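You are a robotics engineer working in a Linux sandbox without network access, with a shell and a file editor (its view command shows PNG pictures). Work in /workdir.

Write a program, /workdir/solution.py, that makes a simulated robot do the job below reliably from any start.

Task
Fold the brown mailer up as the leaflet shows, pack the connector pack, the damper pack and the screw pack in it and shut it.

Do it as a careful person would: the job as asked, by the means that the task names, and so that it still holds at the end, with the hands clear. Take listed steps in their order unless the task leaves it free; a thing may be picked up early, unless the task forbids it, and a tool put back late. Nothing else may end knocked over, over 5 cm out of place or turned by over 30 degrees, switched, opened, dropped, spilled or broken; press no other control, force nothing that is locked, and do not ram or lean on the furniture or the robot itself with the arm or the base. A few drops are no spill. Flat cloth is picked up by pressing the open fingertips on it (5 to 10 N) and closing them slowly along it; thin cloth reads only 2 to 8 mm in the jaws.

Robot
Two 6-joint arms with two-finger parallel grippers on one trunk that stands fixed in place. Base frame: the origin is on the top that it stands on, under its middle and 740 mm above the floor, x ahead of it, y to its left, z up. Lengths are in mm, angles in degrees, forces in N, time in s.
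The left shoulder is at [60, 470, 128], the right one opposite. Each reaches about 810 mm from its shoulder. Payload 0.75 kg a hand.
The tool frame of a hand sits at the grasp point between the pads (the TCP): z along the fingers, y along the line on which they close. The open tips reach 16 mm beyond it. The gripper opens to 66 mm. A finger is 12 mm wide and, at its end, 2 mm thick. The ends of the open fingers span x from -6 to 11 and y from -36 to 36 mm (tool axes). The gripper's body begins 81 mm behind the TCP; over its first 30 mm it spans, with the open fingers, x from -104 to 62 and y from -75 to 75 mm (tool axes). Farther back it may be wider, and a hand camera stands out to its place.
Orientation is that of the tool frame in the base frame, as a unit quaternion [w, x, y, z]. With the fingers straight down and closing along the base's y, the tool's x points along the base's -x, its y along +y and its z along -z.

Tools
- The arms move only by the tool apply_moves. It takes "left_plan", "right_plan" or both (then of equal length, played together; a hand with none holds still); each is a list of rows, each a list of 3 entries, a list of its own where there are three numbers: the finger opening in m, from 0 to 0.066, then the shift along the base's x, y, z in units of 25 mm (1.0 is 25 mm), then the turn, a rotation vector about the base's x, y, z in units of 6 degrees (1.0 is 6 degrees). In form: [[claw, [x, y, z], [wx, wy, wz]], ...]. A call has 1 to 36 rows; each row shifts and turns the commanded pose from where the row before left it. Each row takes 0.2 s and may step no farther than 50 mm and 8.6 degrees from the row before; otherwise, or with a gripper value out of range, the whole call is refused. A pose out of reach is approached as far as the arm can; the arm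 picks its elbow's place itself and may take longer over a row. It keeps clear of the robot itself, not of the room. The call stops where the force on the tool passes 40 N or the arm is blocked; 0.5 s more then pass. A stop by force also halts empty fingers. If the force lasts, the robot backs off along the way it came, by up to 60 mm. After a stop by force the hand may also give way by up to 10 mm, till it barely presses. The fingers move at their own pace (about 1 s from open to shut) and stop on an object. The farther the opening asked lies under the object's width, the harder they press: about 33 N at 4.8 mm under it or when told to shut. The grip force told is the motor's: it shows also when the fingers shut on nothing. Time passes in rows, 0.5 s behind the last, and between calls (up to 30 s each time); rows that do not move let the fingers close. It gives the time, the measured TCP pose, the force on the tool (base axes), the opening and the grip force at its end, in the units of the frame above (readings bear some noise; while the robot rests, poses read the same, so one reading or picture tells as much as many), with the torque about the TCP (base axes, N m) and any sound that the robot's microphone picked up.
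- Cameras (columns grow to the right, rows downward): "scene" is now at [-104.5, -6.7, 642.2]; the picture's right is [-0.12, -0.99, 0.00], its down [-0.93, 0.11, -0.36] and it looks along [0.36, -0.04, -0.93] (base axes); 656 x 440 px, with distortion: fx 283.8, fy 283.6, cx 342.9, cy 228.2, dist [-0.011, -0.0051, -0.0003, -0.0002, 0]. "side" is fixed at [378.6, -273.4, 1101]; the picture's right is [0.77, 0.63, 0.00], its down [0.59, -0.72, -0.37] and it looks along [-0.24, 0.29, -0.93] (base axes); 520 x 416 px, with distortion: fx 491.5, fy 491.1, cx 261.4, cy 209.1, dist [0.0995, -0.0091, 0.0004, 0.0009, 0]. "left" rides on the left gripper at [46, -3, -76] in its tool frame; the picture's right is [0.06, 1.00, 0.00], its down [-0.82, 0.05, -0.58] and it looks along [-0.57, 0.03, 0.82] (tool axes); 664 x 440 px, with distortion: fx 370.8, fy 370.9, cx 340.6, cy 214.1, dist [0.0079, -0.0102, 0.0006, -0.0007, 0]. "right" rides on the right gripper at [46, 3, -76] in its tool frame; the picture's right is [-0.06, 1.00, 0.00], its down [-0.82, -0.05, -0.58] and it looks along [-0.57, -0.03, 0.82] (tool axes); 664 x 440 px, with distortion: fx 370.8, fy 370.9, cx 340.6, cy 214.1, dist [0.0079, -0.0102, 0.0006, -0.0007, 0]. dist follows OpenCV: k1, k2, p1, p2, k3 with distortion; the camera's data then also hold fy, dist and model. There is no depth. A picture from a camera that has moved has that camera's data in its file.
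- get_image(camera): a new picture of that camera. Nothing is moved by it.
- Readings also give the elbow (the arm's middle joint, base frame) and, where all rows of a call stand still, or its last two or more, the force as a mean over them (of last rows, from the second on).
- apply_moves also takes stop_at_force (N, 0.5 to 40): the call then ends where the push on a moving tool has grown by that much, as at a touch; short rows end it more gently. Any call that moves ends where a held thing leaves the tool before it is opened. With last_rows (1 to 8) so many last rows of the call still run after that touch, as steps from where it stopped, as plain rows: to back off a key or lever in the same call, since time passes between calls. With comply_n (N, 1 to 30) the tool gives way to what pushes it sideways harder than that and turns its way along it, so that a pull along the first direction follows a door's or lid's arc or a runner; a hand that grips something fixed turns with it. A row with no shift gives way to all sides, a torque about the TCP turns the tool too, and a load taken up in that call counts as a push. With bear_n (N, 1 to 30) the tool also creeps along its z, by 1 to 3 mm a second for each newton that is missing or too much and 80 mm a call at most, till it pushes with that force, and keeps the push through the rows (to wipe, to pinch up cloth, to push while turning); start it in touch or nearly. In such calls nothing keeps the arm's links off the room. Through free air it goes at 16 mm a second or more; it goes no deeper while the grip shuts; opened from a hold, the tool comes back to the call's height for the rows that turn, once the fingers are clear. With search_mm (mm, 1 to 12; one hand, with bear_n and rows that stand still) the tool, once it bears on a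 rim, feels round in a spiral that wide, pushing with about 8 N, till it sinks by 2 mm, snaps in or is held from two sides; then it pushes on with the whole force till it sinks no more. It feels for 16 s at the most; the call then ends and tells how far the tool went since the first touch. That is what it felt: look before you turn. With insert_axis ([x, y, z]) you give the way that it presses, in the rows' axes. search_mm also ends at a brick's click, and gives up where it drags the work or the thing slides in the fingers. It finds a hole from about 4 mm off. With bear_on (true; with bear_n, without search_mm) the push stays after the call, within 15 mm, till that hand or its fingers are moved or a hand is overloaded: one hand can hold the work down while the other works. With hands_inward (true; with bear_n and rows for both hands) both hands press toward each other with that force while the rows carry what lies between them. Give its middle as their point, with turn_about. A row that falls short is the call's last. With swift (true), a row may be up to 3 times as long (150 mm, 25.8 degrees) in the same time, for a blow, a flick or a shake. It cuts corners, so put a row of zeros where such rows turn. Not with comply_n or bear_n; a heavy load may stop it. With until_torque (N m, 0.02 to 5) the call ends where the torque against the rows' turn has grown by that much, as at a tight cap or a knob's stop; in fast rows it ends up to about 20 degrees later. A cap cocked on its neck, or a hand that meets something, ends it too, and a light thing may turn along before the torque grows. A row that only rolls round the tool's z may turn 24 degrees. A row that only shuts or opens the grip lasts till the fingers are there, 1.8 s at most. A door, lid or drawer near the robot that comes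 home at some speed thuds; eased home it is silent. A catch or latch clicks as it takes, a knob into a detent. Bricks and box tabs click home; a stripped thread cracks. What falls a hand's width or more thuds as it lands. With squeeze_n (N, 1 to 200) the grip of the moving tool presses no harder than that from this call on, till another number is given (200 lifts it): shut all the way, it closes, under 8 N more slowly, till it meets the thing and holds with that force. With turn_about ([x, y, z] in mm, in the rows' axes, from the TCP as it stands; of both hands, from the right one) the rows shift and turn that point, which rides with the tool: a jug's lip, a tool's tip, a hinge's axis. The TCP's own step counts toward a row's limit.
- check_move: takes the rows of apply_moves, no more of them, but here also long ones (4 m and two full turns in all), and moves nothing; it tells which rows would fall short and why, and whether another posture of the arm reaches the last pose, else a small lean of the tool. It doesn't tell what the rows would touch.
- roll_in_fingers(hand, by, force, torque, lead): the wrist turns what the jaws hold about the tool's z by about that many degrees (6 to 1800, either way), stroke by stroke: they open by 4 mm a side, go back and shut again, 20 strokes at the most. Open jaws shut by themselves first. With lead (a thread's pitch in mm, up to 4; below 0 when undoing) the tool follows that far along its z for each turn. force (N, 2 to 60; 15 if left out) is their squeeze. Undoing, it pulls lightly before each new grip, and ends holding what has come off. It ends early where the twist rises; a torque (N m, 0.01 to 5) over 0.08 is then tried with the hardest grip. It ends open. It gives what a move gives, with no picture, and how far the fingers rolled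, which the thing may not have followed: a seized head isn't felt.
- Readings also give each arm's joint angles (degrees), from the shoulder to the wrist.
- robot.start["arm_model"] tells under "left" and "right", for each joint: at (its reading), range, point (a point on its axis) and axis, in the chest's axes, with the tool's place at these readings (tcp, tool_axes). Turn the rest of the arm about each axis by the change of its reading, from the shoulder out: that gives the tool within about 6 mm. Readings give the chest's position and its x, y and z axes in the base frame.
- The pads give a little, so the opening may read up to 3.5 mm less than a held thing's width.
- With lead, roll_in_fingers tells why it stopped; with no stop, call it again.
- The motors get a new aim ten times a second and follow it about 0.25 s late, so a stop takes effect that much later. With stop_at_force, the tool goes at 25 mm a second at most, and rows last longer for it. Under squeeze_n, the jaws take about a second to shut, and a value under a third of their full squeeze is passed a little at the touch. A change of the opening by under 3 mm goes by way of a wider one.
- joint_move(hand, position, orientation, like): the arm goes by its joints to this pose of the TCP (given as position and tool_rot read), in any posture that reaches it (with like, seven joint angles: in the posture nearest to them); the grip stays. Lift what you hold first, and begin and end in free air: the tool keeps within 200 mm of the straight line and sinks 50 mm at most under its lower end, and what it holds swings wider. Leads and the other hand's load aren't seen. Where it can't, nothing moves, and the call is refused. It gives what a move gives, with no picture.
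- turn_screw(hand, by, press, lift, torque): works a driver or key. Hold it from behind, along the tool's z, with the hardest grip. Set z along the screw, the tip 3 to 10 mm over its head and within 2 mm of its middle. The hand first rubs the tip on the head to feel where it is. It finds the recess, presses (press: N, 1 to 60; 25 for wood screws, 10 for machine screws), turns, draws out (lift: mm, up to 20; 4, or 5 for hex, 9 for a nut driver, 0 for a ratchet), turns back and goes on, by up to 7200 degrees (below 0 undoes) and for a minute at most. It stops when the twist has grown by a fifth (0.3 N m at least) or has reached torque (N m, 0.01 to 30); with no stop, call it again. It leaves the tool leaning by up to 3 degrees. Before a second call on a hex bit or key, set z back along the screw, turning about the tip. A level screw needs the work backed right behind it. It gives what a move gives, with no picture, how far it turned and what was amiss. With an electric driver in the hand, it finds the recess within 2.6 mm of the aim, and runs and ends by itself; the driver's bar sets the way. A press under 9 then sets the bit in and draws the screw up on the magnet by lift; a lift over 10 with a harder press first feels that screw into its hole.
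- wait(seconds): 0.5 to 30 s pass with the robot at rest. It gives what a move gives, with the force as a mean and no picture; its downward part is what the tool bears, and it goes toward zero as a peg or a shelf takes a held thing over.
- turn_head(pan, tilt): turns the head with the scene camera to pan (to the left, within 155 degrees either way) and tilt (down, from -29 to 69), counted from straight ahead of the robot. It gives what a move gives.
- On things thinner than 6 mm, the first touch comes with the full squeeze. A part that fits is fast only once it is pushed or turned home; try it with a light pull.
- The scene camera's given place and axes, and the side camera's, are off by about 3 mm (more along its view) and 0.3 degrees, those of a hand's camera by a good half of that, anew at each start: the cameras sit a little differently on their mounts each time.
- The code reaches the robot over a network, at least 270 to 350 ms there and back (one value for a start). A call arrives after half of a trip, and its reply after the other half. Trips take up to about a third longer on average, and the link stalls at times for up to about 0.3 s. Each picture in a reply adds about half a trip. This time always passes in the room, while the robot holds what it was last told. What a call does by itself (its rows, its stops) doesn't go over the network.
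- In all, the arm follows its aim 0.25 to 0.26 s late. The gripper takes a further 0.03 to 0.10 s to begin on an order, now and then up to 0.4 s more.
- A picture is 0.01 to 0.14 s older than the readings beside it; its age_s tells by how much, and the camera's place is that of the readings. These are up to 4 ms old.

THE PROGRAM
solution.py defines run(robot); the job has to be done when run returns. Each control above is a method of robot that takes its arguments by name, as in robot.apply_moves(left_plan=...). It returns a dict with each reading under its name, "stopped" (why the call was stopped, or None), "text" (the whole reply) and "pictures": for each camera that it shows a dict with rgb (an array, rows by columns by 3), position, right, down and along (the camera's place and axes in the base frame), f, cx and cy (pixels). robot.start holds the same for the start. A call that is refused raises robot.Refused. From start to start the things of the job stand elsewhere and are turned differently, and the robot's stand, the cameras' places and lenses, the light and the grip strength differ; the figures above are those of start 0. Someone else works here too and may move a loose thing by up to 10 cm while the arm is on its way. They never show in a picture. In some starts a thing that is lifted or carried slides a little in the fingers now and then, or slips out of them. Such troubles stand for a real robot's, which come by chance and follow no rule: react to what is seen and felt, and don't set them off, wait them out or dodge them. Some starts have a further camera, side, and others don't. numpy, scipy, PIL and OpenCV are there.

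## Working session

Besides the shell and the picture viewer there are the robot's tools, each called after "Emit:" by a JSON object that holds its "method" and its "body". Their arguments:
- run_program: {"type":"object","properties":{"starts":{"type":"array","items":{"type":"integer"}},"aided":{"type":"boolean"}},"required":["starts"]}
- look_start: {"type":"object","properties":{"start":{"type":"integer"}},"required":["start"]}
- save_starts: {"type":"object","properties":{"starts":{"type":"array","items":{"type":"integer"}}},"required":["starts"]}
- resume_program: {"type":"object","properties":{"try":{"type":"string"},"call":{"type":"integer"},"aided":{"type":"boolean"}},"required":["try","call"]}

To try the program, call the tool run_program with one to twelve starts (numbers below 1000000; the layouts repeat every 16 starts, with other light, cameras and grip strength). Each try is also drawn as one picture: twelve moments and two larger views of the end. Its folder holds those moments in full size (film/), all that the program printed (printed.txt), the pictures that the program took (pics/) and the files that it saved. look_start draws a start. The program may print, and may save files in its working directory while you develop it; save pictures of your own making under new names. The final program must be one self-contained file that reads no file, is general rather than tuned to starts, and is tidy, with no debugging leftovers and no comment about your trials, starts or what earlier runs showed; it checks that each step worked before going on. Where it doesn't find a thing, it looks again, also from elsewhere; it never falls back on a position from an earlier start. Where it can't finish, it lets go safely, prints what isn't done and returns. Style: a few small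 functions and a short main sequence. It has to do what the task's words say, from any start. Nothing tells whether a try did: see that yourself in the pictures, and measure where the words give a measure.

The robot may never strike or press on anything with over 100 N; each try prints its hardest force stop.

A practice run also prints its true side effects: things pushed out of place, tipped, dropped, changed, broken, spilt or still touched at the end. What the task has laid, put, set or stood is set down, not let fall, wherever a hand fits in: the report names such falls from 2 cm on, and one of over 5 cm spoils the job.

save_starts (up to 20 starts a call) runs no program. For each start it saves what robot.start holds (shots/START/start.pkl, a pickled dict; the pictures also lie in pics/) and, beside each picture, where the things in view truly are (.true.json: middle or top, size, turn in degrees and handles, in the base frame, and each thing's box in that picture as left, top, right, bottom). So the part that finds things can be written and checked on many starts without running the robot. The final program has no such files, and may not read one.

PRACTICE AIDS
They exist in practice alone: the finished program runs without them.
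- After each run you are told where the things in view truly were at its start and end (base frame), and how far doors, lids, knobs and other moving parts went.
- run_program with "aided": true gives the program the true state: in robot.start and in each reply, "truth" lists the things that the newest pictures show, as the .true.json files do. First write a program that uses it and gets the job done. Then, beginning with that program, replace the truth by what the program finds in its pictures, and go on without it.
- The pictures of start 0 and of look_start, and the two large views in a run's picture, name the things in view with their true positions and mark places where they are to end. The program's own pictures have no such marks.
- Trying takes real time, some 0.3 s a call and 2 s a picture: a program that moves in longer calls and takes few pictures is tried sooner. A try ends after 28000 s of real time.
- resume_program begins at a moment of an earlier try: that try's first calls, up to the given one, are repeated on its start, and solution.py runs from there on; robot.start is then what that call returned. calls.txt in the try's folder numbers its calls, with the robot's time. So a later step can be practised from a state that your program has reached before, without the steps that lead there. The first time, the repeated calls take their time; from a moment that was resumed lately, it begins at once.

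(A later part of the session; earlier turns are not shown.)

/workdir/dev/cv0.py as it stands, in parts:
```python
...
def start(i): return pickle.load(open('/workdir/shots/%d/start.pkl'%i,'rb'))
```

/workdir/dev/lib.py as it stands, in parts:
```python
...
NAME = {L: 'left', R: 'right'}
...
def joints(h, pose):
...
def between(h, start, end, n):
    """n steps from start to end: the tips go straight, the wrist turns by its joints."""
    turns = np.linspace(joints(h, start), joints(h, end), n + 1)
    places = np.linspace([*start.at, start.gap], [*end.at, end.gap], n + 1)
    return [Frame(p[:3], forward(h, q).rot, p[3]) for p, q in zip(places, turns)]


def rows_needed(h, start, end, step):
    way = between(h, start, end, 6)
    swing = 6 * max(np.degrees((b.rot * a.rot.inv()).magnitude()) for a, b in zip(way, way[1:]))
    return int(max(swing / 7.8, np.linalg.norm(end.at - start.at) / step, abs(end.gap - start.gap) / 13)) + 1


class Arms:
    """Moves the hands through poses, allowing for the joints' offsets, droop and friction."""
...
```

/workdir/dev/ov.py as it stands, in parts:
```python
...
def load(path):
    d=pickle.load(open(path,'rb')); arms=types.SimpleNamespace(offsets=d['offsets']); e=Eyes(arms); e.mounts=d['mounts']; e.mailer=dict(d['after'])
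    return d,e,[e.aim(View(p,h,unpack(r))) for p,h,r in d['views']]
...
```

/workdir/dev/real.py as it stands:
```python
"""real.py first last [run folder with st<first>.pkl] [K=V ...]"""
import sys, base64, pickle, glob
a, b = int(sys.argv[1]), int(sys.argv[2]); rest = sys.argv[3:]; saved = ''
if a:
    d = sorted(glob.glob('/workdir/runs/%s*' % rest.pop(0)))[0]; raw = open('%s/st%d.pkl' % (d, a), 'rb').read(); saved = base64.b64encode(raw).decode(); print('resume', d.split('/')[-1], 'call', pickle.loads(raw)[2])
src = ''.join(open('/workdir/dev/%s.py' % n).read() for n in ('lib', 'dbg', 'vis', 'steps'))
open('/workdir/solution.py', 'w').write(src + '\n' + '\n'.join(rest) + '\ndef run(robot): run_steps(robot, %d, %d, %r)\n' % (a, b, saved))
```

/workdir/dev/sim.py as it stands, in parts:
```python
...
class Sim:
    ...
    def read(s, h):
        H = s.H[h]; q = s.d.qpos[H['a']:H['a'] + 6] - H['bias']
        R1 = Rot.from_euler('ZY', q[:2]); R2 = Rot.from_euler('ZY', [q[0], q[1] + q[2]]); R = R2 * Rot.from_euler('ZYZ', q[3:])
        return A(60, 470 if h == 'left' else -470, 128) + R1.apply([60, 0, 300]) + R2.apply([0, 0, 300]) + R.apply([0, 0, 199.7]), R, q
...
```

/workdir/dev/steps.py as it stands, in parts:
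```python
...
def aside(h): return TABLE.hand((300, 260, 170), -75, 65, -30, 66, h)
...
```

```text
truly, parts that move: brown mailer right front ear turns from 90 (shut) to 0 (open) degrees: -0 at the start, -1.1 to 164.9 on the way, 89.5 at the end; brown mailer right wall top turns from 90 (shut) to 0 (open) degrees: 0 at the start, 0 to 98.5 on the way, 92.1 at the end; brown mailer right outer wall turns from 90 (shut) to 0 (open) degrees: -0 at the start, -0.8 to 90.5 on the way, 89.5 at the end; brown mailer right inner wall turns from 90 (shut) to 0 (open) degrees: 0 at the start, 0 to 110 on the way, 87.2 at the end; brown mailer right back ear turns from 90 (shut) to 0 (open) degrees: 0 at the start, 0 to 140.7 on the way, 89.5 at the end; brown mailer front wall turns from 90 (shut) to 0 (open) degrees: 0 at the start, 0 to 97.3 on the way, 86.8 at the end; brown mailer back wall turns from 90 (shut) to 0 (open) degrees: -0 at the start, -0.1 to 133.1 on the way, 89 at the end; brown mailer right lid wing turns from 90 (shut) to 0 (open) degrees: 0 at the start, -2.5 to 92.9 on the way, 89 at the end
survey: stopped in row 10 (right hand): the arm was blocked; the commanded pose is now the measured one
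put_in: the fingers missed the pack
The mailer is folded, packed and shut.

start 90: the program ran to its end; ended at 642 s after 346 calls; force stops 0; side effects: none; picture: runs/077_start90/film.png
truly, at the start (base frame, mm): brown mailer middle [165.0, -93.0, 2.0], turned 55.0 degrees; connector pack middle [157.0, 262.0, 28.0], turned 86.0 degrees; brown mailer inside top [162.0, -91.0, 3.0], turned 55.0 degrees; damper pack middle [236.0, 258.0, 23.0], turned 91.0 degrees; screw pack middle [79.0, 267.0, 22.0], turned 81.0 degrees; brown mailer right wall top middle [260.0, 42.0, 2.0], turned to 0.0 degrees (shut 90.0, open 0.0); brown mailer right outer wall middle [240.0, 13.0, 2.0], turned to -0.0 degrees (shut 90.0, open 0.0); brown mailer right front ear middle [308.0, -45.0, 2.0], turned to -0.0 degrees (shut 90.0, open 0.0); brown mailer right inner wall middle [279.0, 70.0, 2.0], turned to 0.0 degrees (shut 90.0, open 0.0); brown mailer right back ear middle [162.0, 57.0, 2.0], turned to 0.0 degrees (shut 90.0, open 0.0); brown mailer front wall middle [239.0, -145.0, 2.0], turned to 0.0 degrees (shut 90.0, open 0.0); brown mailer back wall middle [91.0, -41.0, 2.0], turned to -0.0 degrees (shut 90.0, open 0.0); brown mailer right lid wing middle [81.0, 100.0, 2.0], turned to 0.0 degrees (shut 90.0, open 0.0); brown mailer lid middle [18.0, 9.0, 2.0], turned to -0.0 degrees (shut 90.0, open 0.0); brown mailer left front ear middle [169.0, -244.0, 2.0], turned to -0.0 degrees (shut 90.0, open 0.0); parts board middle [154.0, 262.0, 6.0], turned 87.0 degrees
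truly, at the end (base frame, mm): brown mailer middle [114.0, -17.0, 2.0], turned 87.0 degrees; connector pack middle [113.0, -64.0, 19.0], turned 180.0 degrees; brown mailer inside top [110.0, -17.0, 3.0], turned 87.0 degrees; damper pack middle [110.0, -16.0, 14.0], turned 175.0 degrees; screw pack middle [113.0, 35.0, 13.0], turned 177.0 degrees; brown mailer left wall top middle [110.0, -112.0, 64.0], turned to 93.1 degrees (shut 90.0, open 0.0); brown mailer right wall top middle [119.0, 78.0, 64.0], turned to 92.4 degrees (shut 90.0, open 0.0); brown mailer left front ear middle [144.0, -114.0, 33.0], turned to 89.5 degrees (shut 90.0, open 0.0); parts board middle [155.0, 262.0, 6.0], turned 87.0 degrees; brown mailer left outer wall middle [110.0, -115.0, 33.0], turned to 89.5 degrees (shut 90.0, open 0.0); brown mailer left lid wing middle [105.0, -104.0, 39.0], turned to 89.0 degrees (shut 90.0, open 0.0); brown mailer left inner wall middle [110.0, -108.0, 33.0], turned to 86.2 degrees (shut 90.0, open 0.0); brown mailer right front ear middle [153.0, 76.0, 33.0], turned to 89.5 degrees (shut 90.0, open 0.0); brown mailer right outer wall middle [119.0, 81.0, 33.0], turned to 89.5 degrees (shut 90.0, open 0.0); brown mailer right lid wing middle [113.0, 71.0, 39.0], turned to 89.0 degrees (shut 90.0, open 0.0); brown mailer right inner wall middle [119.0, 74.0, 33.0], turned to 87.0 degrees (shut 90.0, open 0.0)
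truly, parts that move: brown mailer right wall top turns from 90 (shut) to 0 (open) degrees: 0 at the start, 0 to 98.8 on the way, 92.4 at the end; brown mailer right outer wall turns from 90 (shut) to 0 (open) degrees: -0 at the start, -0.4 to 90.4 on the way, 89.5 at the end; brown mailer right front ear turns from 90 (shut) to 0 (open) degrees: -0 at the start, -0.7 to 163.5 on the way, 89.5 at the end; brown mailer right inner wall turns from 90 (shut) to 0 (open) degrees: 0 at the start, 0 to 109.2 on the way, 87 at the end; brown mailer right back ear turns from 90 (shut) to 0 (open) degrees: 0 at the start, -0.6 to 142.3 on the way, 89.5 at the end; brown mailer front wall turns from 90 (shut) to 0 (open) degrees: 0 at the start, 0 to 97.9 on the way, 87.3 at the end; brown mailer back wall turns from 90 (shut) to 0 (open) degrees: -0 at the start, -0.1 to 134.5 on the way, 86.7 at the end; brown mailer right lid wing turns from 90 (shut) to 0 (open) degrees: 0 at the start, -3.9 to 89 on the way, 89 at the end
The mailer is folded, packed and shut.

start 91: the program ran to its end; ended at 703 s after 372 calls; force stops 0; side effects: none; picture: runs/077_start91/film.png
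truly, at the start (base frame, mm): brown mailer middle [179.0, -80.0, 2.0], turned 110.0 degrees; connector pack middle [100.0, 315.0, 28.0], turned 89.0 degrees; brown mailer inside top [175.0, -81.0, 3.0], turned 110.0 degrees; damper pack middle [179.0, 315.0, 23.0], turned 94.0 degrees; screw pack middle [21.0, 314.0, 22.0], turned 84.0 degrees; brown mailer left inner wall middle [248.0, -267.0, 2.0], turned to 0.0 degrees (shut 90.0, open 0.0); brown mailer left wall top middle [236.0, -234.0, 2.0], turned to 0.0 degrees (shut 90.0, open 0.0); parts board middle [97.0, 315.0, 6.0], turned 90.0 degrees; brown mailer left outer wall middle [224.0, -202.0, 2.0], turned to -0.0 degrees (shut 90.0, open 0.0); brown mailer left front ear middle [304.0, -163.0, 2.0], turned to -0.0 degrees (shut 90.0, open 0.0); brown mailer left back ear middle [137.0, -224.0, 2.0], turned to 0.0 degrees (shut 90.0, open 0.0); brown mailer right front ear middle [220.0, 65.0, 2.0], turned to -0.0 degrees (shut 90.0, open 0.0); brown mailer right inner wall middle [110.0, 107.0, 2.0], turned to 0.0 degrees (shut 90.0, open 0.0); brown mailer right wall top middle [122.0, 75.0, 2.0], turned to 0.0 degrees (shut 90.0, open 0.0)
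truly, at the end (base frame, mm): brown mailer middle [113.0, -16.0, 2.0], turned 89.0 degrees; connector pack middle [106.0, -64.0, 19.0], turned 179.0 degrees; brown mailer inside top [109.0, -16.0, 3.0], turned 89.0 degrees; damper pack middle [106.0, -12.0, 14.0], turned 177.0 degrees; screw pack middle [109.0, 36.0, 13.0], turned 177.0 degrees; brown mailer left wall top middle [110.0, -111.0, 64.0], turned to 92.9 degrees (shut 90.0, open 0.0); brown mailer right wall top middle [115.0, 79.0, 64.0], turned to 92.9 degrees (shut 90.0, open 0.0); brown mailer left front ear middle [145.0, -112.0, 33.0], turned to 89.5 degrees (shut 90.0, open 0.0); brown mailer left outer wall middle [110.0, -114.0, 33.0], turned to 89.5 degrees (shut 90.0, open 0.0); brown mailer left lid wing middle [106.0, -103.0, 39.0], turned to 89.0 degrees (shut 90.0, open 0.0); brown mailer left inner wall middle [110.0, -107.0, 33.0], turned to 86.5 degrees (shut 90.0, open 0.0); brown mailer right front ear middle [149.0, 78.0, 33.0], turned to 89.5 degrees (shut 90.0, open 0.0); brown mailer right outer wall middle [115.0, 83.0, 33.0], turned to 89.5 degrees (shut 90.0, open 0.0); brown mailer right lid wing middle [110.0, 72.0, 39.0], turned to 89.0 degrees (shut 90.0, open 0.0); brown mailer right inner wall middle [115.0, 76.0, 33.0], turned to 86.4 degrees (shut 90.0, open 0.0); brown mailer left back ear middle [76.0, -110.0, 33.0], turned to 89.5 degrees (shut 90.0, open 0.0)
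truly, parts that move: brown mailer left inner wall turns from 90 (shut) to 0 (open) degrees: 0 at the start, 0 to 107.9 on the way, 86.5 at the end; brown mailer left wall top turns from 90 (shut) to 0 (open) degrees: 0 at the start, 0 to 99 on the way, 92.9 at the end; brown mailer left outer wall turns from 90 (shut) to 0 (open) degrees: -0 at the start, -0 to 90.4 on the way, 89.5 at the end; brown mailer left front ear turns from 90 (shut) to 0 (open) degrees: -0 at the start, -0.7 to 162.2 on the way, 89.5 at the end; brown mailer left back ear turns from 90 (shut) to 0 (open) degrees: 0 at the start, -3 to 158.2 on the way, 89.5 at the end; brown mailer right front ear turns from 90 (shut) to 0 (open) degrees: -0 at the start, -0.7 to 162.4 on the way, 89.5 at the end; brown mailer right inner wall turns from 90 (shut) to 0 (open) degrees: 0 at the start, 0 to 100.3 on the way, 86.4 at the end; brown mailer right wall top turns from 90 (shut) to 0 (open) degrees: 0 at the start, 0 to 99.3 on the way, 92.9 at the end
put_in: the fingers missed the pack
The mailer is folded, packed and shut.

start 92: the program ran to its end; ended at 676 s after 370 calls; force stops 0; side effects: none; picture: runs/077_start92/film.png
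truly, at the start (base frame, mm): brown mailer middle [174.0, -61.0, 2.0], turned 67.0 degrees; connector pack middle [119.0, 284.0, 28.0], turned 121.0 degrees; brown mailer inside top [170.0, -60.0, 3.0], turned 67.0 degrees; damper pack middle [186.0, 326.0, 23.0], turned 126.0 degrees; screw pack middle [53.0, 242.0, 22.0], turned 116.0 degrees; brown mailer right front ear middle [304.0, 15.0, 2.0], turned to -0.0 degrees (shut 90.0, open 0.0); brown mailer right outer wall middle [225.0, 58.0, 2.0], turned to -0.0 degrees (shut 90.0, open 0.0); brown mailer right wall top middle [239.0, 90.0, 2.0], turned to 0.0 degrees (shut 90.0, open 0.0); brown mailer front wall middle [256.0, -97.0, 2.0], turned to 0.0 degrees (shut 90.0, open 0.0); brown mailer right inner wall middle [253.0, 122.0, 2.0], turned to 0.0 degrees (shut 90.0, open 0.0); brown mailer right back ear middle [140.0, 85.0, 2.0], turned to 0.0 degrees (shut 90.0, open 0.0); brown mailer back wall middle [90.0, -25.0, 2.0], turned to -0.0 degrees (shut 90.0, open 0.0); brown mailer left front ear middle [207.0, -208.0, 2.0], turned to -0.0 degrees (shut 90.0, open 0.0); brown mailer left outer wall middle [122.0, -181.0, 2.0], turned to -0.0 degrees (shut 90.0, open 0.0); brown mailer right lid wing middle [52.0, 112.0, 2.0], turned to 0.0 degrees (shut 90.0, open 0.0); brown mailer lid middle [9.0, 10.0, 2.0], turned to -0.0 degrees (shut 90.0, open 0.0)
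truly, at the end (base frame, mm): brown mailer middle [114.0, -15.0, 2.0], turned 89.0 degrees; connector pack middle [110.0, -62.0, 19.0], turned 179.0 degrees; brown mailer inside top [110.0, -15.0, 3.0], turned 89.0 degrees; damper pack middle [110.0, -15.0, 14.0], turned 179.0 degrees; screw pack middle [112.0, 36.0, 13.0], turned 179.0 degrees; brown mailer left wall top middle [112.0, -111.0, 64.0], turned to 92.6 degrees (shut 90.0, open 0.0); brown mailer right wall top middle [115.0, 80.0, 64.0], turned to 92.1 degrees (shut 90.0, open 0.0); brown mailer left front ear middle [147.0, -111.0, 33.0], turned to 89.5 degrees (shut 90.0, open 0.0); brown mailer left outer wall middle [112.0, -114.0, 33.0], turned to 89.5 degrees (shut 90.0, open 0.0); brown mailer left lid wing middle [109.0, -103.0, 39.0], turned to 89.0 degrees (shut 90.0, open 0.0); brown mailer left inner wall middle [113.0, -107.0, 33.0], turned to 86.8 degrees (shut 90.0, open 0.0); brown mailer right front ear middle [149.0, 79.0, 33.0], turned to 89.5 degrees (shut 90.0, open 0.0); parts board middle [117.0, 282.0, 6.0], turned 122.0 degrees; brown mailer right outer wall middle [115.0, 83.0, 33.0], turned to 89.5 degrees (shut 90.0, open 0.0); brown mailer left back ear middle [79.0, -110.0, 33.0], turned to 89.5 degrees (shut 90.0, open 0.0); brown mailer right lid wing middle [111.0, 72.0, 39.0], turned to 89.0 degrees (shut 90.0, open 0.0)
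truly, parts that move: brown mailer right front ear turns from 90 (shut) to 0 (open) degrees: -0 at the start, -0.9 to 163.5 on the way, 89.5 at the end; brown mailer right outer wall turns from 90 (shut) to 0 (open) degrees: -0 at the start, -0.6 to 90.5 on the way, 89.5 at the end; brown mailer right wall top turns from 90 (shut) to 0 (open) degrees: 0 at the start, 0 to 99.1 on the way, 92.1 at the end; brown mailer front wall turns from 90 (shut) to 0 (open) degrees: 0 at the start, 0 to 97 on the way, 87.1 at the end; brown mailer right inner wall turns from 90 (shut) to 0 (open) degrees: 0 at the start, 0 to 107.8 on the way, 87.2 at the end; brown mailer right back ear turns from 90 (shut) to 0 (open) degrees: 0 at the start, -3.9 to 143.6 on the way, 89.5 at the end; brown mailer back wall turns from 90 (shut) to 0 (open) degrees: -0 at the start, -0.1 to 136.6 on the way, 88.1 at the end; brown mailer left front ear turns from 90 (shut) to 0 (open) degrees: -0 at the start, -1 to 162.6 on the way, 89.5 at the end
put_in: the fingers missed the pack
The mailer is folded, packed and shut.

start 93: the program ran to its end; ended at 625 s after 346 calls; force stops 0; side effects: none; picture: runs/077_start93/film.png
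truly, at the start (base frame, mm): brown mailer middle [181.0, -66.0, 2.0], turned 109.0 degrees; connector pack middle [148.0, 281.0, 28.0], turned 108.0 degrees; brown mailer inside top [178.0, -67.0, 3.0], turned 109.0 degrees; damper pack middle [223.0, 308.0, 23.0], turned 113.0 degrees; screw pack middle [74.0, 255.0, 22.0], turned 103.0 degrees; brown mailer left inner wall middle [246.0, -254.0, 2.0], turned to 0.0 degrees (shut 90.0, open 0.0); brown mailer left wall top middle [235.0, -222.0, 2.0], turned to 0.0 degrees (shut 90.0, open 0.0); brown mailer left outer wall middle [224.0, -189.0, 2.0], turned to -0.0 degrees (shut 90.0, open 0.0); parts board middle [145.0, 280.0, 6.0], turned 109.0 degrees; brown mailer left front ear middle [305.0, -151.0, 2.0], turned to -0.0 degrees (shut 90.0, open 0.0); brown mailer left back ear middle [137.0, -209.0, 2.0], turned to 0.0 degrees (shut 90.0, open 0.0)
truly, at the end (base frame, mm): brown mailer middle [111.0, -19.0, 2.0], turned 90.0 degrees; connector pack middle [110.0, -65.0, 19.0], turned -180.0 degrees; brown mailer inside top [107.0, -19.0, 3.0], turned 90.0 degrees; screw pack middle [111.0, 33.0, 13.0], turned 179.0 degrees; brown mailer left wall top middle [111.0, -114.0, 64.0], turned to 92.8 degrees (shut 90.0, open 0.0); brown mailer left front ear middle [145.0, -114.0, 33.0], turned to 89.5 degrees (shut 90.0, open 0.0); brown mailer right wall top middle [112.0, 76.0, 64.0], turned to 92.7 degrees (shut 90.0, open 0.0); parts board middle [145.0, 280.0, 6.0], turned 109.0 degrees; brown mailer left outer wall middle [111.0, -117.0, 33.0], turned to 89.6 degrees (shut 90.0, open 0.0); brown mailer left lid wing middle [110.0, -106.0, 39.0], turned to 89.0 degrees (shut 90.0, open 0.0);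 brown mailer left inner wall middle [111.0, -110.0, 33.0], turned to 86.6 degrees (shut 90.0, open 0.0); brown mailer right front ear middle [146.0, 76.0, 33.0], turned to 89.5 degrees (shut 90.0, open 0.0); brown mailer left back ear middle [78.0, -114.0, 31.0], turned to 89.5 degrees (shut 90.0, open 0.0); brown mailer right outer wall middle [112.0, 80.0, 33.0], turned to 89.6 degrees (shut 90.0, open 0.0); brown mailer right lid wing middle [111.0, 68.0, 39.0], turned to 89.0 degrees (shut 90.0, open 0.0); brown mailer right inner wall middle [112.0, 72.0, 33.0], turned to 86.6 degrees (shut 90.0, open 0.0)
truly, parts that move: brown mailer left inner wall turns from 90 (shut) to 0 (open) degrees: 0 at the start, 0 to 100.8 on the way, 86.6 at the end; brown mailer left wall top turns from 90 (shut) to 0 (open) degrees: 0 at the start, 0 to 98.9 on the way, 92.8 at the end; brown mailer left outer wall turns from 90 (shut) to 0 (open) degrees: -0 at the start, -0.1 to 90.4 on the way, 89.6 at the end; brown mailer left front ear turns from 90 (shut) to 0 (open) degrees: -0 at the start, -1.2 to 161.3 on the way, 89.5 at the end; brown mailer left back ear turns from 90 (shut) to 0 (open) degrees: 0 at the start, -1.8 to 161.1 on the way, 89.5 at the end; brown mailer right front ear turns from 90 (shut) to 0 (open) degrees: -0 at the start, -1 to 161.2 on the way, 89.5 at the end; brown mailer right inner wall turns from 90 (shut) to 0 (open) degrees: 0 at the start, 0 to 106.3 on the way, 86.6 at the end; brown mailer front wall turns from 90 (shut) to 0 (open) degrees: 0 at the start, 0 to 98.4 on the way, 87.3 at the end
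The mailer is folded, packed and shut.

start 94: the program ran to its end; ended at 675 s after 379 calls; force stops 0; side effects: none; picture: runs/077_start94/film.png
truly, at the start (base frame, mm): brown mailer middle [169.0, -53.0, 2.0], turned 109.0 degrees; connector pack middle [124.0, 289.0, 28.0], turned 119.0 degrees; brown mailer inside top [165.0, -54.0, 3.0], turned 109.0 degrees; damper pack middle [192.0, 328.0, 23.0], turned 124.0 degrees; screw pack middle [55.0, 249.0, 22.0], turned 114.0 degrees; brown mailer left inner wall middle [235.0, -241.0, 2.0], turned to 0.0 degrees (shut 90.0, open 0.0); parts board middle [121.0, 287.0, 6.0], turned 120.0 degrees; brown mailer left wall top middle [223.0, -209.0, 2.0], turned to 0.0 degrees (shut 90.0, open 0.0); brown mailer left outer wall middle [212.0, -176.0, 2.0], turned to -0.0 degrees (shut 90.0, open 0.0); brown mailer left front ear middle [293.0, -138.0, 2.0], turned to -0.0 degrees (shut 90.0, open 0.0); brown mailer right inner wall middle [102.0, 135.0, 2.0], turned to 0.0 degrees (shut 90.0, open 0.0); brown mailer left back ear middle [125.0, -197.0, 2.0], turned to 0.0 degrees (shut 90.0, open 0.0); brown mailer right front ear middle [212.0, 91.0, 2.0], turned to -0.0 degrees (shut 90.0, open 0.0); brown mailer right wall top middle [114.0, 102.0, 2.0], turned to 0.0 degrees (shut 90.0, open 0.0)
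truly, at the end (base frame, mm): brown mailer middle [112.0, -13.0, 2.0], turned 90.0 degrees; connector pack middle [113.0, -61.0, 19.0], turned -178.0 degrees; brown mailer inside top [108.0, -13.0, 3.0], turned 90.0 degrees; damper pack middle [111.0, -10.0, 14.0], turned 180.0 degrees; screw pack middle [110.0, 39.0, 13.0], turned 179.0 degrees; brown mailer left wall top middle [113.0, -108.0, 64.0], turned to 92.9 degrees (shut 90.0, open 0.0); brown mailer right wall top middle [112.0, 82.0, 64.0], turned to 92.7 degrees (shut 90.0, open 0.0); brown mailer left front ear middle [148.0, -108.0, 33.0], turned to 89.5 degrees (shut 90.0, open 0.0); brown mailer left outer wall middle [113.0, -111.0, 33.0], turned to 89.6 degrees (shut 90.0, open 0.0); brown mailer left lid wing middle [110.0, -100.0, 39.0], turned to 89.0 degrees (shut 90.0, open 0.0); brown mailer left inner wall middle [113.0, -104.0, 33.0], turned to 86.5 degrees (shut 90.0, open 0.0); brown mailer right front ear middle [146.0, 83.0, 33.0], turned to 89.5 degrees (shut 90.0, open 0.0); parts board middle [121.0, 287.0, 6.0], turned 120.0 degrees; brown mailer left back ear middle [80.0, -108.0, 32.0], turned to 89.5 degrees (shut 90.0, open 0.0); brown mailer right outer wall middle [112.0, 86.0, 33.0], turned to 89.6 degrees (shut 90.0, open 0.0); brown mailer right lid wing middle [109.0, 75.0, 39.0], turned to 89.0 degrees (shut 90.0, open 0.0)
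truly, parts that move: brown mailer left inner wall turns from 90 (shut) to 0 (open) degrees: 0 at the start, 0 to 110.4 on the way, 86.5 at the end; brown mailer left wall top turns from 90 (shut) to 0 (open) degrees: 0 at the start, 0 to 99.1 on the way, 92.9 at the end; brown mailer left outer wall turns from 90 (shut) to 0 (open) degrees: -0 at the start, -0 to 90.4 on the way, 89.6 at the end; brown mailer left front ear turns from 90 (shut) to 0 (open) degrees: -0 at the start, -0.5 to 163.3 on the way, 89.5 at the end; brown mailer right inner wall turns from 90 (shut) to 0 (open) degrees: 0 at the start, 0 to 109.6 on the way, 86.6 at the end; brown mailer left back ear turns from 90 (shut) to 0 (open) degrees: 0 at the start, -2 to 160.3 on the way, 89.5 at the end; brown mailer right front ear turns from 90 (shut) to 0 (open) degrees: -0 at the start, -0.4 to 162.8 on the way, 89.5 at the end; brown mailer right wall top turns from 90 (shut) to 0 (open) degrees: 0 at the start, 0 to 99.1 on the way, 92.7 at the end
put_in: stopped in row 13 (left hand): the held thing left the tool; the commanded pose is now the measured one
The mailer is folded, packed and shut.

start 95: the program ran to its end; ended at 633 s after 357 calls; force stops 0; side effects: none; picture: runs/077_start95/film.png
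truly, at the start (base frame, mm): brown mailer middle [198.0, -43.0, 2.0], turned 118.0 degrees; connector pack middle [207.0, 286.0, 28.0], turned 98.0 degrees; brown mailer inside top [195.0, -45.0, 3.0], turned 118.0 degrees; damper pack middle [285.0, 298.0, 23.0], turned 103.0 degrees; screw pack middle [129.0, 273.0, 22.0], turned 93.0 degrees; parts board middle [204.0, 285.0, 6.0], turned 99.0 degrees; brown mailer left inner wall middle [291.0, -220.0, 2.0], turned to 0.0 degrees (shut 90.0, open 0.0); brown mailer left wall top middle [275.0, -189.0, 2.0], turned to 0.0 degrees (shut 90.0, open 0.0); brown mailer left outer wall middle [259.0, -158.0, 2.0], turned to -0.0 degrees (shut 90.0, open 0.0); brown mailer left back ear middle [176.0, -192.0, 2.0], turned to 0.0 degrees (shut 90.0, open 0.0); brown mailer left front ear middle [334.0, -109.0, 2.0], turned to -0.0 degrees (shut 90.0, open 0.0); brown mailer right front ear middle [221.0, 105.0, 2.0], turned to -0.0 degrees (shut 90.0, open 0.0); brown mailer right inner wall middle [106.0, 133.0, 2.0], turned to 0.0 degrees (shut 90.0, open 0.0); brown mailer left lid wing middle [90.0, -225.0, 2.0], turned to 0.0 degrees (shut 90.0, open 0.0); brown mailer right wall top middle [122.0, 103.0, 2.0], turned to 0.0 degrees (shut 90.0, open 0.0)
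truly, at the end (base frame, mm): brown mailer middle [113.0, -16.0, 2.0], turned 89.0 degrees; connector pack middle [107.0, -63.0, 19.0], turned 180.0 degrees; brown mailer inside top [109.0, -16.0, 3.0], turned 89.0 degrees; damper pack middle [105.0, -15.0, 14.0], turned 176.0 degrees; screw pack middle [106.0, 36.0, 13.0], turned 179.0 degrees; brown mailer left wall top middle [112.0, -111.0, 64.0], turned to 92.3 degrees (shut 90.0, open 0.0); brown mailer right wall top middle [114.0, 79.0, 64.0], turned to 91.7 degrees (shut 90.0, open 0.0); brown mailer left front ear middle [146.0, -112.0, 33.0], turned to 89.5 degrees (shut 90.0, open 0.0); parts board middle [204.0, 285.0, 6.0], turned 99.0 degrees; brown mailer left outer wall middle [112.0, -115.0, 33.0], turned to 89.6 degrees (shut 90.0, open 0.0); brown mailer left lid wing middle [109.0, -103.0, 39.0], turned to 89.0 degrees (shut 90.0, open 0.0); brown mailer left inner wall middle [112.0, -108.0, 33.0], turned to 87.0 degrees (shut 90.0, open 0.0); brown mailer right front ear middle [149.0, 79.0, 33.0], turned to 89.5 degrees (shut 90.0, open 0.0); brown mailer right outer wall middle [114.0, 82.0, 33.0], turned to 89.5 degrees (shut 90.0, open 0.0); brown mailer right lid wing middle [111.0, 71.0, 39.0], turned to 89.0 degrees (shut 90.0, open 0.0); brown mailer right inner wall middle [114.0, 75.0, 33.0], turned to 87.6 degrees (shut 90.0, open 0.0)
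truly, parts that move: brown mailer left inner wall turns from 90 (shut) to 0 (open) degrees: 0 at the start, 0 to 108.3 on the way, 87 at the end; brown mailer left wall top turns from 90 (shut) to 0 (open) degrees: 0 at the start, 0 to 99 on the way, 92.3 at the end; brown mailer left outer wall turns from 90 (shut) to 0 (open) degrees: -0 at the start, -0 to 90.4 on the way, 89.6 at the end; brown mailer left back ear turns from 90 (shut) to 0 (open) degrees: 0 at the start, 0 to 158.9 on the way, 89.5 at the end; brown mailer left front ear turns from 90 (shut) to 0 (open) degrees: -0 at the start, -1 to 162.7 on the way, 89.5 at the end; brown mailer right front ear turns from 90 (shut) to 0 (open) degrees: -0 at the start, -0.9 to 169.9 on the way, 89.5 at the end; brown mailer right inner wall turns from 90 (shut) to 0 (open) degrees: 0 at the start, 0 to 109.1 on the way, 87.6 at the end; brown mailer left lid wing turns from 90 (shut) to 0 (open) degrees: 0 at the start, -1.5 to 93.1 on the way, 89 at the end
The mailer is folded, packed and shut.
```

```bash
cd /workdir/runs; head -30 077_start89/calls.txt | cut -c1-150; ls 077_start89/pics | head -30 | tr '\n' ' '; ls 077_start89/pics | tail -6 | tr '\n' ' '; cat > ../dev/ends.py <<'E'
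"""ends.py run: the last hand picture of each start"""
import sys, glob, cv2, numpy as np
ims = []
for d in sorted(glob.glob('/workdir/runs/%s_*' % sys.argv[1]), key=lambda d: int(d.split('start')[1])):
    im = cv2.resize(cv2.imread(sorted(glob.glob(d + '/pics/*_left.png'))[-1]), (400, 265), interpolation=cv2.INTER_AREA)
    cv2.putText(im, d.split('start')[1], (5, 25), 0, .8, (0, 255, 255), 2); ims.append(im)
ims += [0 * ims[0]] * (-len(ims) % 4)
cv2.imwrite('/tmp/ends.png', np.vstack([np.hstack(ims[i:i + 4]) for i in range(0, len(ims), 4)]))
E
python ../dev/ends.py 077
```

```text
1 3.6 s apply_moves
2 4.9 s apply_moves
3 6.6 s apply_moves
4 7.9 s apply_moves
5 9.6 s apply_moves
6 10.9 s apply_moves
7 11.9 s apply_moves
8 13.1 s apply_moves
9 16.3 s apply_moves
10 17.4 s joint_move
11 18.5 s joint_move
12 19.8 s apply_moves
13 21.4 s turn_head
14 21.8 s get_image
15 22.6 s get_image
16 24.0 s get_image
17 24.6 s get_image
18 25.1 s get_image
19 29.5 s apply_moves
20 29.9 s get_image
21 30.5 s get_image
22 33.5 s apply_moves
23 33.9 s get_image
24 34.5 s get_image
25 37.0 s apply_moves
26 37.4 s get_image
27 38.0 s get_image
28 41.7 s apply_moves
29 42.1 s get_image
30 42.8 s get_image
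000_left.json 000_left.png 000_right.json 000_right.png 000_scene.json 000_scene.png 000_side.json 000_side.png 017_scene.json 017_scene.png 018_scene.json 018_scene.png 019_scene.json 019_scene.png 020_left.json 020_left.png 021_right.json 021_right.png 024_left.json 024_left.png 025_right.json 025_right.png 027_left.json 027_left.png 028_right.json 028_right.png 031_left.json 031_left.png 032_right.json 032_right.png 410_scene.json 410_scene.png 411_left.json 411_left.png 412_right.json 412_right.png 
```

View /tmp/ends.png

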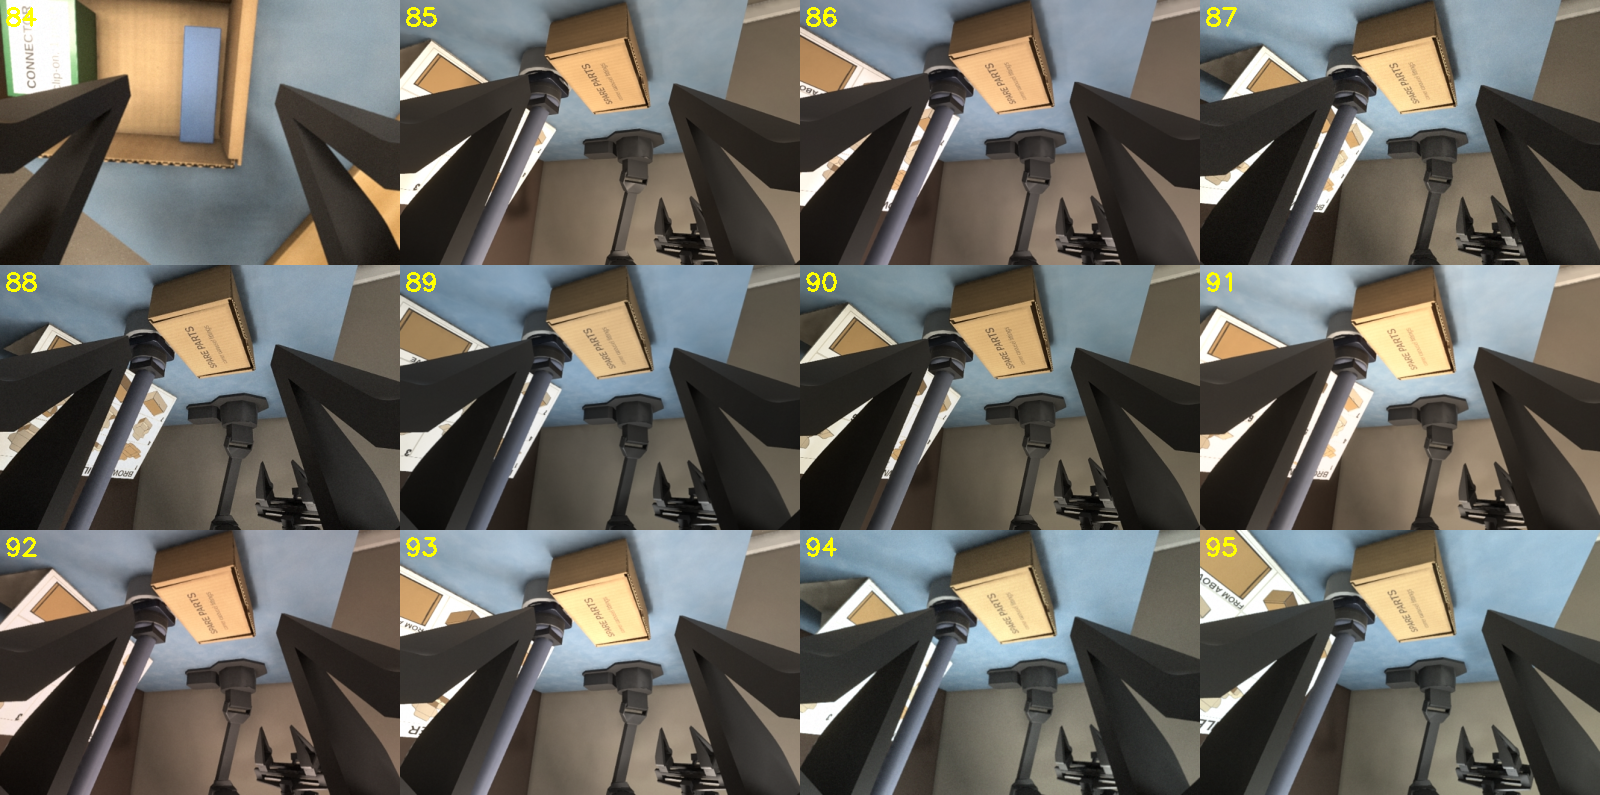

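Emit:
{"method": "save_starts", "body": {"starts": [89]}}

```text
shots/89: start.pkl, pics/000_scene.true.json, pics/000_right.true.json, pics/000_left.true.json, pics/000_side.true.json
```

```bash
cd /workdir; python - <<'E'
import pickle, glob, cv2, numpy as np, os
ims=[cv2.resize(cv2.imread(f),(656,440)) for f in ('runs/077_start89/pics/000_scene.png','runs/077_start89/pics/000_side.png')]
cv2.imwrite('/tmp/a.png',np.hstack(ims))
d=pickle.load(open('shots/89/start.pkl','rb'))
for k in d:
    if k.startswith(('left','right')) and ('pos' in k or 'joint' in k or 'rot' in k): print(k,d[k])
os.chdir('dev')
exec(''.join(open(n + '.py').read() for n in ('lib', 'dbg', 'vis', 'steps')))
class Rb: start=d
a=Arms(Rb)
for h in (R,):
    n=max(rows_needed(k,a.goal[k],aside(k),40) for k in NAME)
    for p in between(h,a.goal[h],aside(h),n): print(h,p.at,joints(h,p))
Q=np.array([[*pickle.load(open(f,'rb'))['left_position'],*pickle.load(open(f,'rb'))['right_position']] for f in glob.glob('/workdir/shots/*/start.pkl')]); print(len(Q),Q.min(0),Q.max(0))
E
```

```text
left_position [319.2, 481.4, 234.2]
left_tool_rot [-0.005, 0.0, 1.0, 0.002]
left_joint angles [-2.4, -18.5, 0.0, 108.0, -0.2, 91.1, -2.4]
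right_position [287.3, 15.3, 203.8]
right_tool_rot [-0.004, -0.003, 1.0, -0.007]
right_joint angles [64.9, 52.4, 0.0, 9.8, 0.1, 118.8, 64.5]
-1 [283.2  15.1 187.8] [ 64.9  48.5  17.7   0.1 114.8  64.6]
-1 [285.  -15.5 185.9] [62.4 31.9 48.4  2.2 98.6 55.9]
-1 [286.9 -46.1 183.9] [59.6 22.9 63.7  4.3 90.2 46.7]
-1 [288.8 -76.6 181.9] [56.5 15.5 75.6  6.5 83.7 37.3]
-1 [ 290.7 -107.2  179.9] [53.   8.8 85.7  8.7 78.2 27.7]
-1 [ 292.5 -137.8  177.9] [49.2  2.7 94.5 11.  73.5 17.9]
-1 [ 294.4 -168.3  175.9] [ 45.   -3.1 102.4  13.3  69.4   8. ]
-1 [ 296.3 -198.9  174. ] [ 40.4  -8.7 109.4  15.6  66.   -2.1]
-1 [ 298.1 -229.4  172. ] [ 35.3 -14.  115.8  17.9  63.2 -12.3]
-1 [ 300. -260.  170.] [ 29.6 -19.  121.4  20.1  61.1 -22.6]
17 [ 269.3  316.   229.   287.3 -470.8  203. ] [372.2 483.4 333.  395.8  15.3 204.7]
```

View /tmp/a.png

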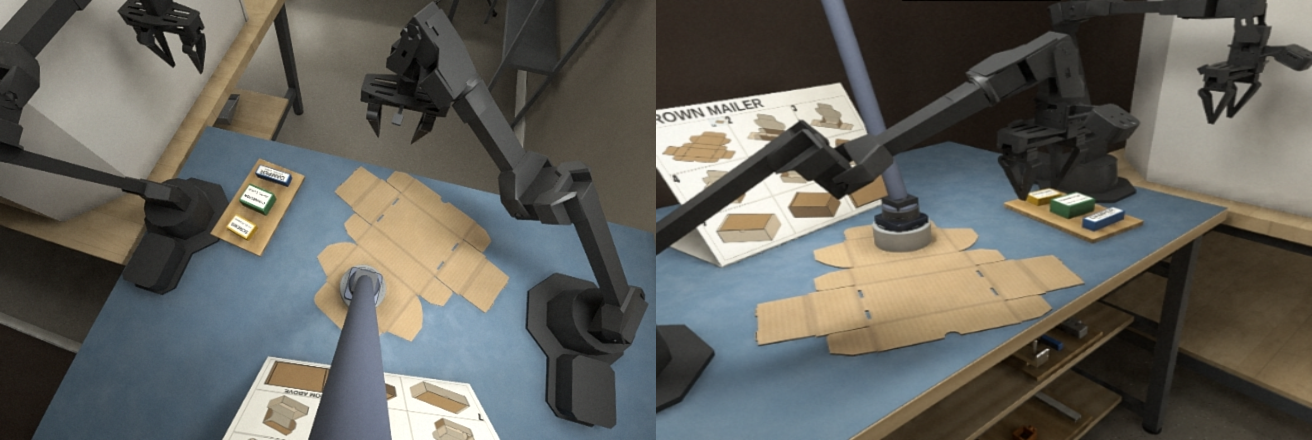

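```bash
cd /workdir; python - <<'E'
import pickle, glob
print([(f.split('/')[1], pickle.load(open(f,'rb'))['right_joint angles'][3]) for f in sorted(glob.glob('shots/*/start.pkl'))])
m=pickle.load(open('shots/89/start.pkl','rb'))['arm_model']['right']
print([j['range'] for j in (m['joints'] if 'joints' in m else m)] if not 'range' in m else m['range'])
E
cd dev; python real.py 0 0 "SNAP=None" "
def first(arms, eyes):
    try: arms.move({h: aside(h) for h in NAME}, rest=1)
    except Trouble as e: print(e)
    print(arms.now['right_joint angles'], arms.now['right_elbow'], arms.now['right_position'], arms.now['right_wrist_force'])
    arms.robot.get_image(camera='side')
JOB[0] = ('first', first)"
```

```text
[('0', 99.2), ('1', 99.2), ('10', 99.2), ('11', 99.2), ('12', 99.2), ('13', 99.1), ('14', 15.4), ('15', 99.2), ('2', 99.1), ('3', 99.2), ('4', 99.1), ('5', 99.1), ('6', 99.2), ('7', 99.2), ('8', 99.1), ('89', 9.8), ('9', 99.2)]
[[-175.0, 175.0], [-104.0, 70.0], [0.0, 0.0], [2.0, 178.0], [-175.0, 175.0], [-105.0, 126.0], [-175.0, 175.0]]
```

Emit:
{"method": "run_program", "body": {"starts": [89], "aided": true}}

```text
start 89: the program ran to its end; ended at 4 s after 2 calls; force stops 0; side effects: none; picture: runs/079_start89/film.png
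truly, at the start (base frame, mm): brown mailer middle [175.0, -96.0, 2.0], turned 64.0 degrees; connector pack middle [141.0, 306.0, 28.0], turned 81.0 degrees; brown mailer inside top [171.0, -94.0, 3.0], turned 64.0 degrees; damper pack middle [219.0, 295.0, 23.0], turned 86.0 degrees; screw pack middle [63.0, 317.0, 22.0], turned 76.0 degrees; brown mailer right front ear middle [308.0, -26.0, 2.0], turned to -0.0 degrees (shut 90.0, open 0.0); brown mailer right wall top middle [247.0, 52.0, 2.0], turned to 0.0 degrees (shut 90.0, open 0.0); brown mailer right outer wall middle [232.0, 21.0, 2.0], turned to -0.0 degrees (shut 90.0, open 0.0); brown mailer right inner wall middle [262.0, 83.0, 2.0], turned to 0.0 degrees (shut 90.0, open 0.0); brown mailer right back ear middle [148.0, 52.0, 2.0], turned to 0.0 degrees (shut 90.0, open 0.0); brown mailer front wall middle [256.0, -136.0, 2.0], turned to 0.0 degrees (shut 90.0, open 0.0); brown mailer back wall middle [93.0, -56.0, 2.0], turned to -0.0 degrees (shut 90.0, open 0.0); brown mailer right lid wing middle [61.0, 82.0, 2.0], turned to 0.0 degrees (shut 90.0, open 0.0); brown mailer left front ear middle [202.0, -244.0, 2.0], turned to -0.0 degrees (shut 90.0, open 0.0); brown mailer lid middle [14.0, -17.0, 2.0], turned to -0.0 degrees (shut 90.0, open 0.0); parts board middle [138.0, 306.0, 6.0], turned 82.0 degrees
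truly, at the end (base frame, mm): brown mailer middle [175.0, -96.0, 2.0], turned 64.0 degrees; connector pack middle [141.0, 306.0, 28.0], turned 81.0 degrees; brown mailer inside top [171.0, -94.0, 3.0], turned 64.0 degrees; damper pack middle [219.0, 295.0, 23.0], turned 86.0 degrees; screw pack middle [63.0, 317.0, 22.0], turned 76.0 degrees; parts board middle [138.0, 306.0, 6.0], turned 82.0 degrees; brown mailer right inner wall middle [262.0, 83.0, 2.0], turned to 0.0 degrees (shut 90.0, open 0.0); brown mailer right front ear middle [308.0, -26.0, 2.0], turned to -0.0 degrees (shut 90.0, open 0.0); brown mailer right wall top middle [247.0, 52.0, 2.0], turned to 0.0 degrees (shut 90.0, open 0.0); brown mailer front wall middle [256.0, -136.0, 2.0], turned to 0.0 degrees (shut 90.0, open 0.0); brown mailer right outer wall middle [232.0, 21.0, 2.0], turned to -0.0 degrees (shut 90.0, open 0.0); brown mailer right back ear middle [148.0, 52.0, 2.0], turned to 0.0 degrees (shut 90.0, open 0.0); brown mailer left front ear middle [202.0, -244.0, 2.0], turned to -0.0 degrees (shut 90.0, open 0.0); brown mailer right lid wing middle [61.0, 82.0, 2.0], turned to 0.0 degrees (shut 90.0, open 0.0); brown mailer left outer wall middle [118.0, -213.0, 2.0], turned to -0.0 degrees (shut 90.0, open 0.0); brown mailer back wall middle [93.0, -56.0, 2.0], turned to -0.0 degrees (shut 90.0, open 0.0)
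truly, parts that move: brown mailer right front ear turns from 90 (shut) to 0 (open) degrees: -0 at the start, -0 to -0 on the way, -0 at the end; brown mailer right wall top turns from 90 (shut) to 0 (open) degrees: 0 at the start, 0 to 0 on the way, 0 at the end; brown mailer right outer wall turns from 90 (shut) to 0 (open) degrees: -0 at the start, -0 to -0 on the way, -0 at the end; brown mailer right inner wall turns from 90 (shut) to 0 (open) degrees: 0 at the start, 0 to 0 on the way, 0 at the end; brown mailer right back ear turns from 90 (shut) to 0 (open) degrees: 0 at the start, 0 to 0 on the way, 0 at the end; brown mailer front wall turns from 90 (shut) to 0 (open) degrees: 0 at the start, 0 to 0 on the way, 0 at the end; brown mailer back wall turns from 90 (shut) to 0 (open) degrees: -0 at the start, -0 to -0 on the way, -0 at the end; brown mailer right lid wing turns from 90 (shut) to 0 (open) degrees: 0 at the start, 0 to 0 on the way, 0 at the end
stopped in row 10 (right hand): the arm was blocked; the commanded pose is now the measured one
[36.4, 55.0, 0.0, 2.8, 18.2, 126.5, 1.5] [285.1, -304.0, 251.2] [444.1, -124.1, 219.0] [-2.4, -3.0, -2.3]
```

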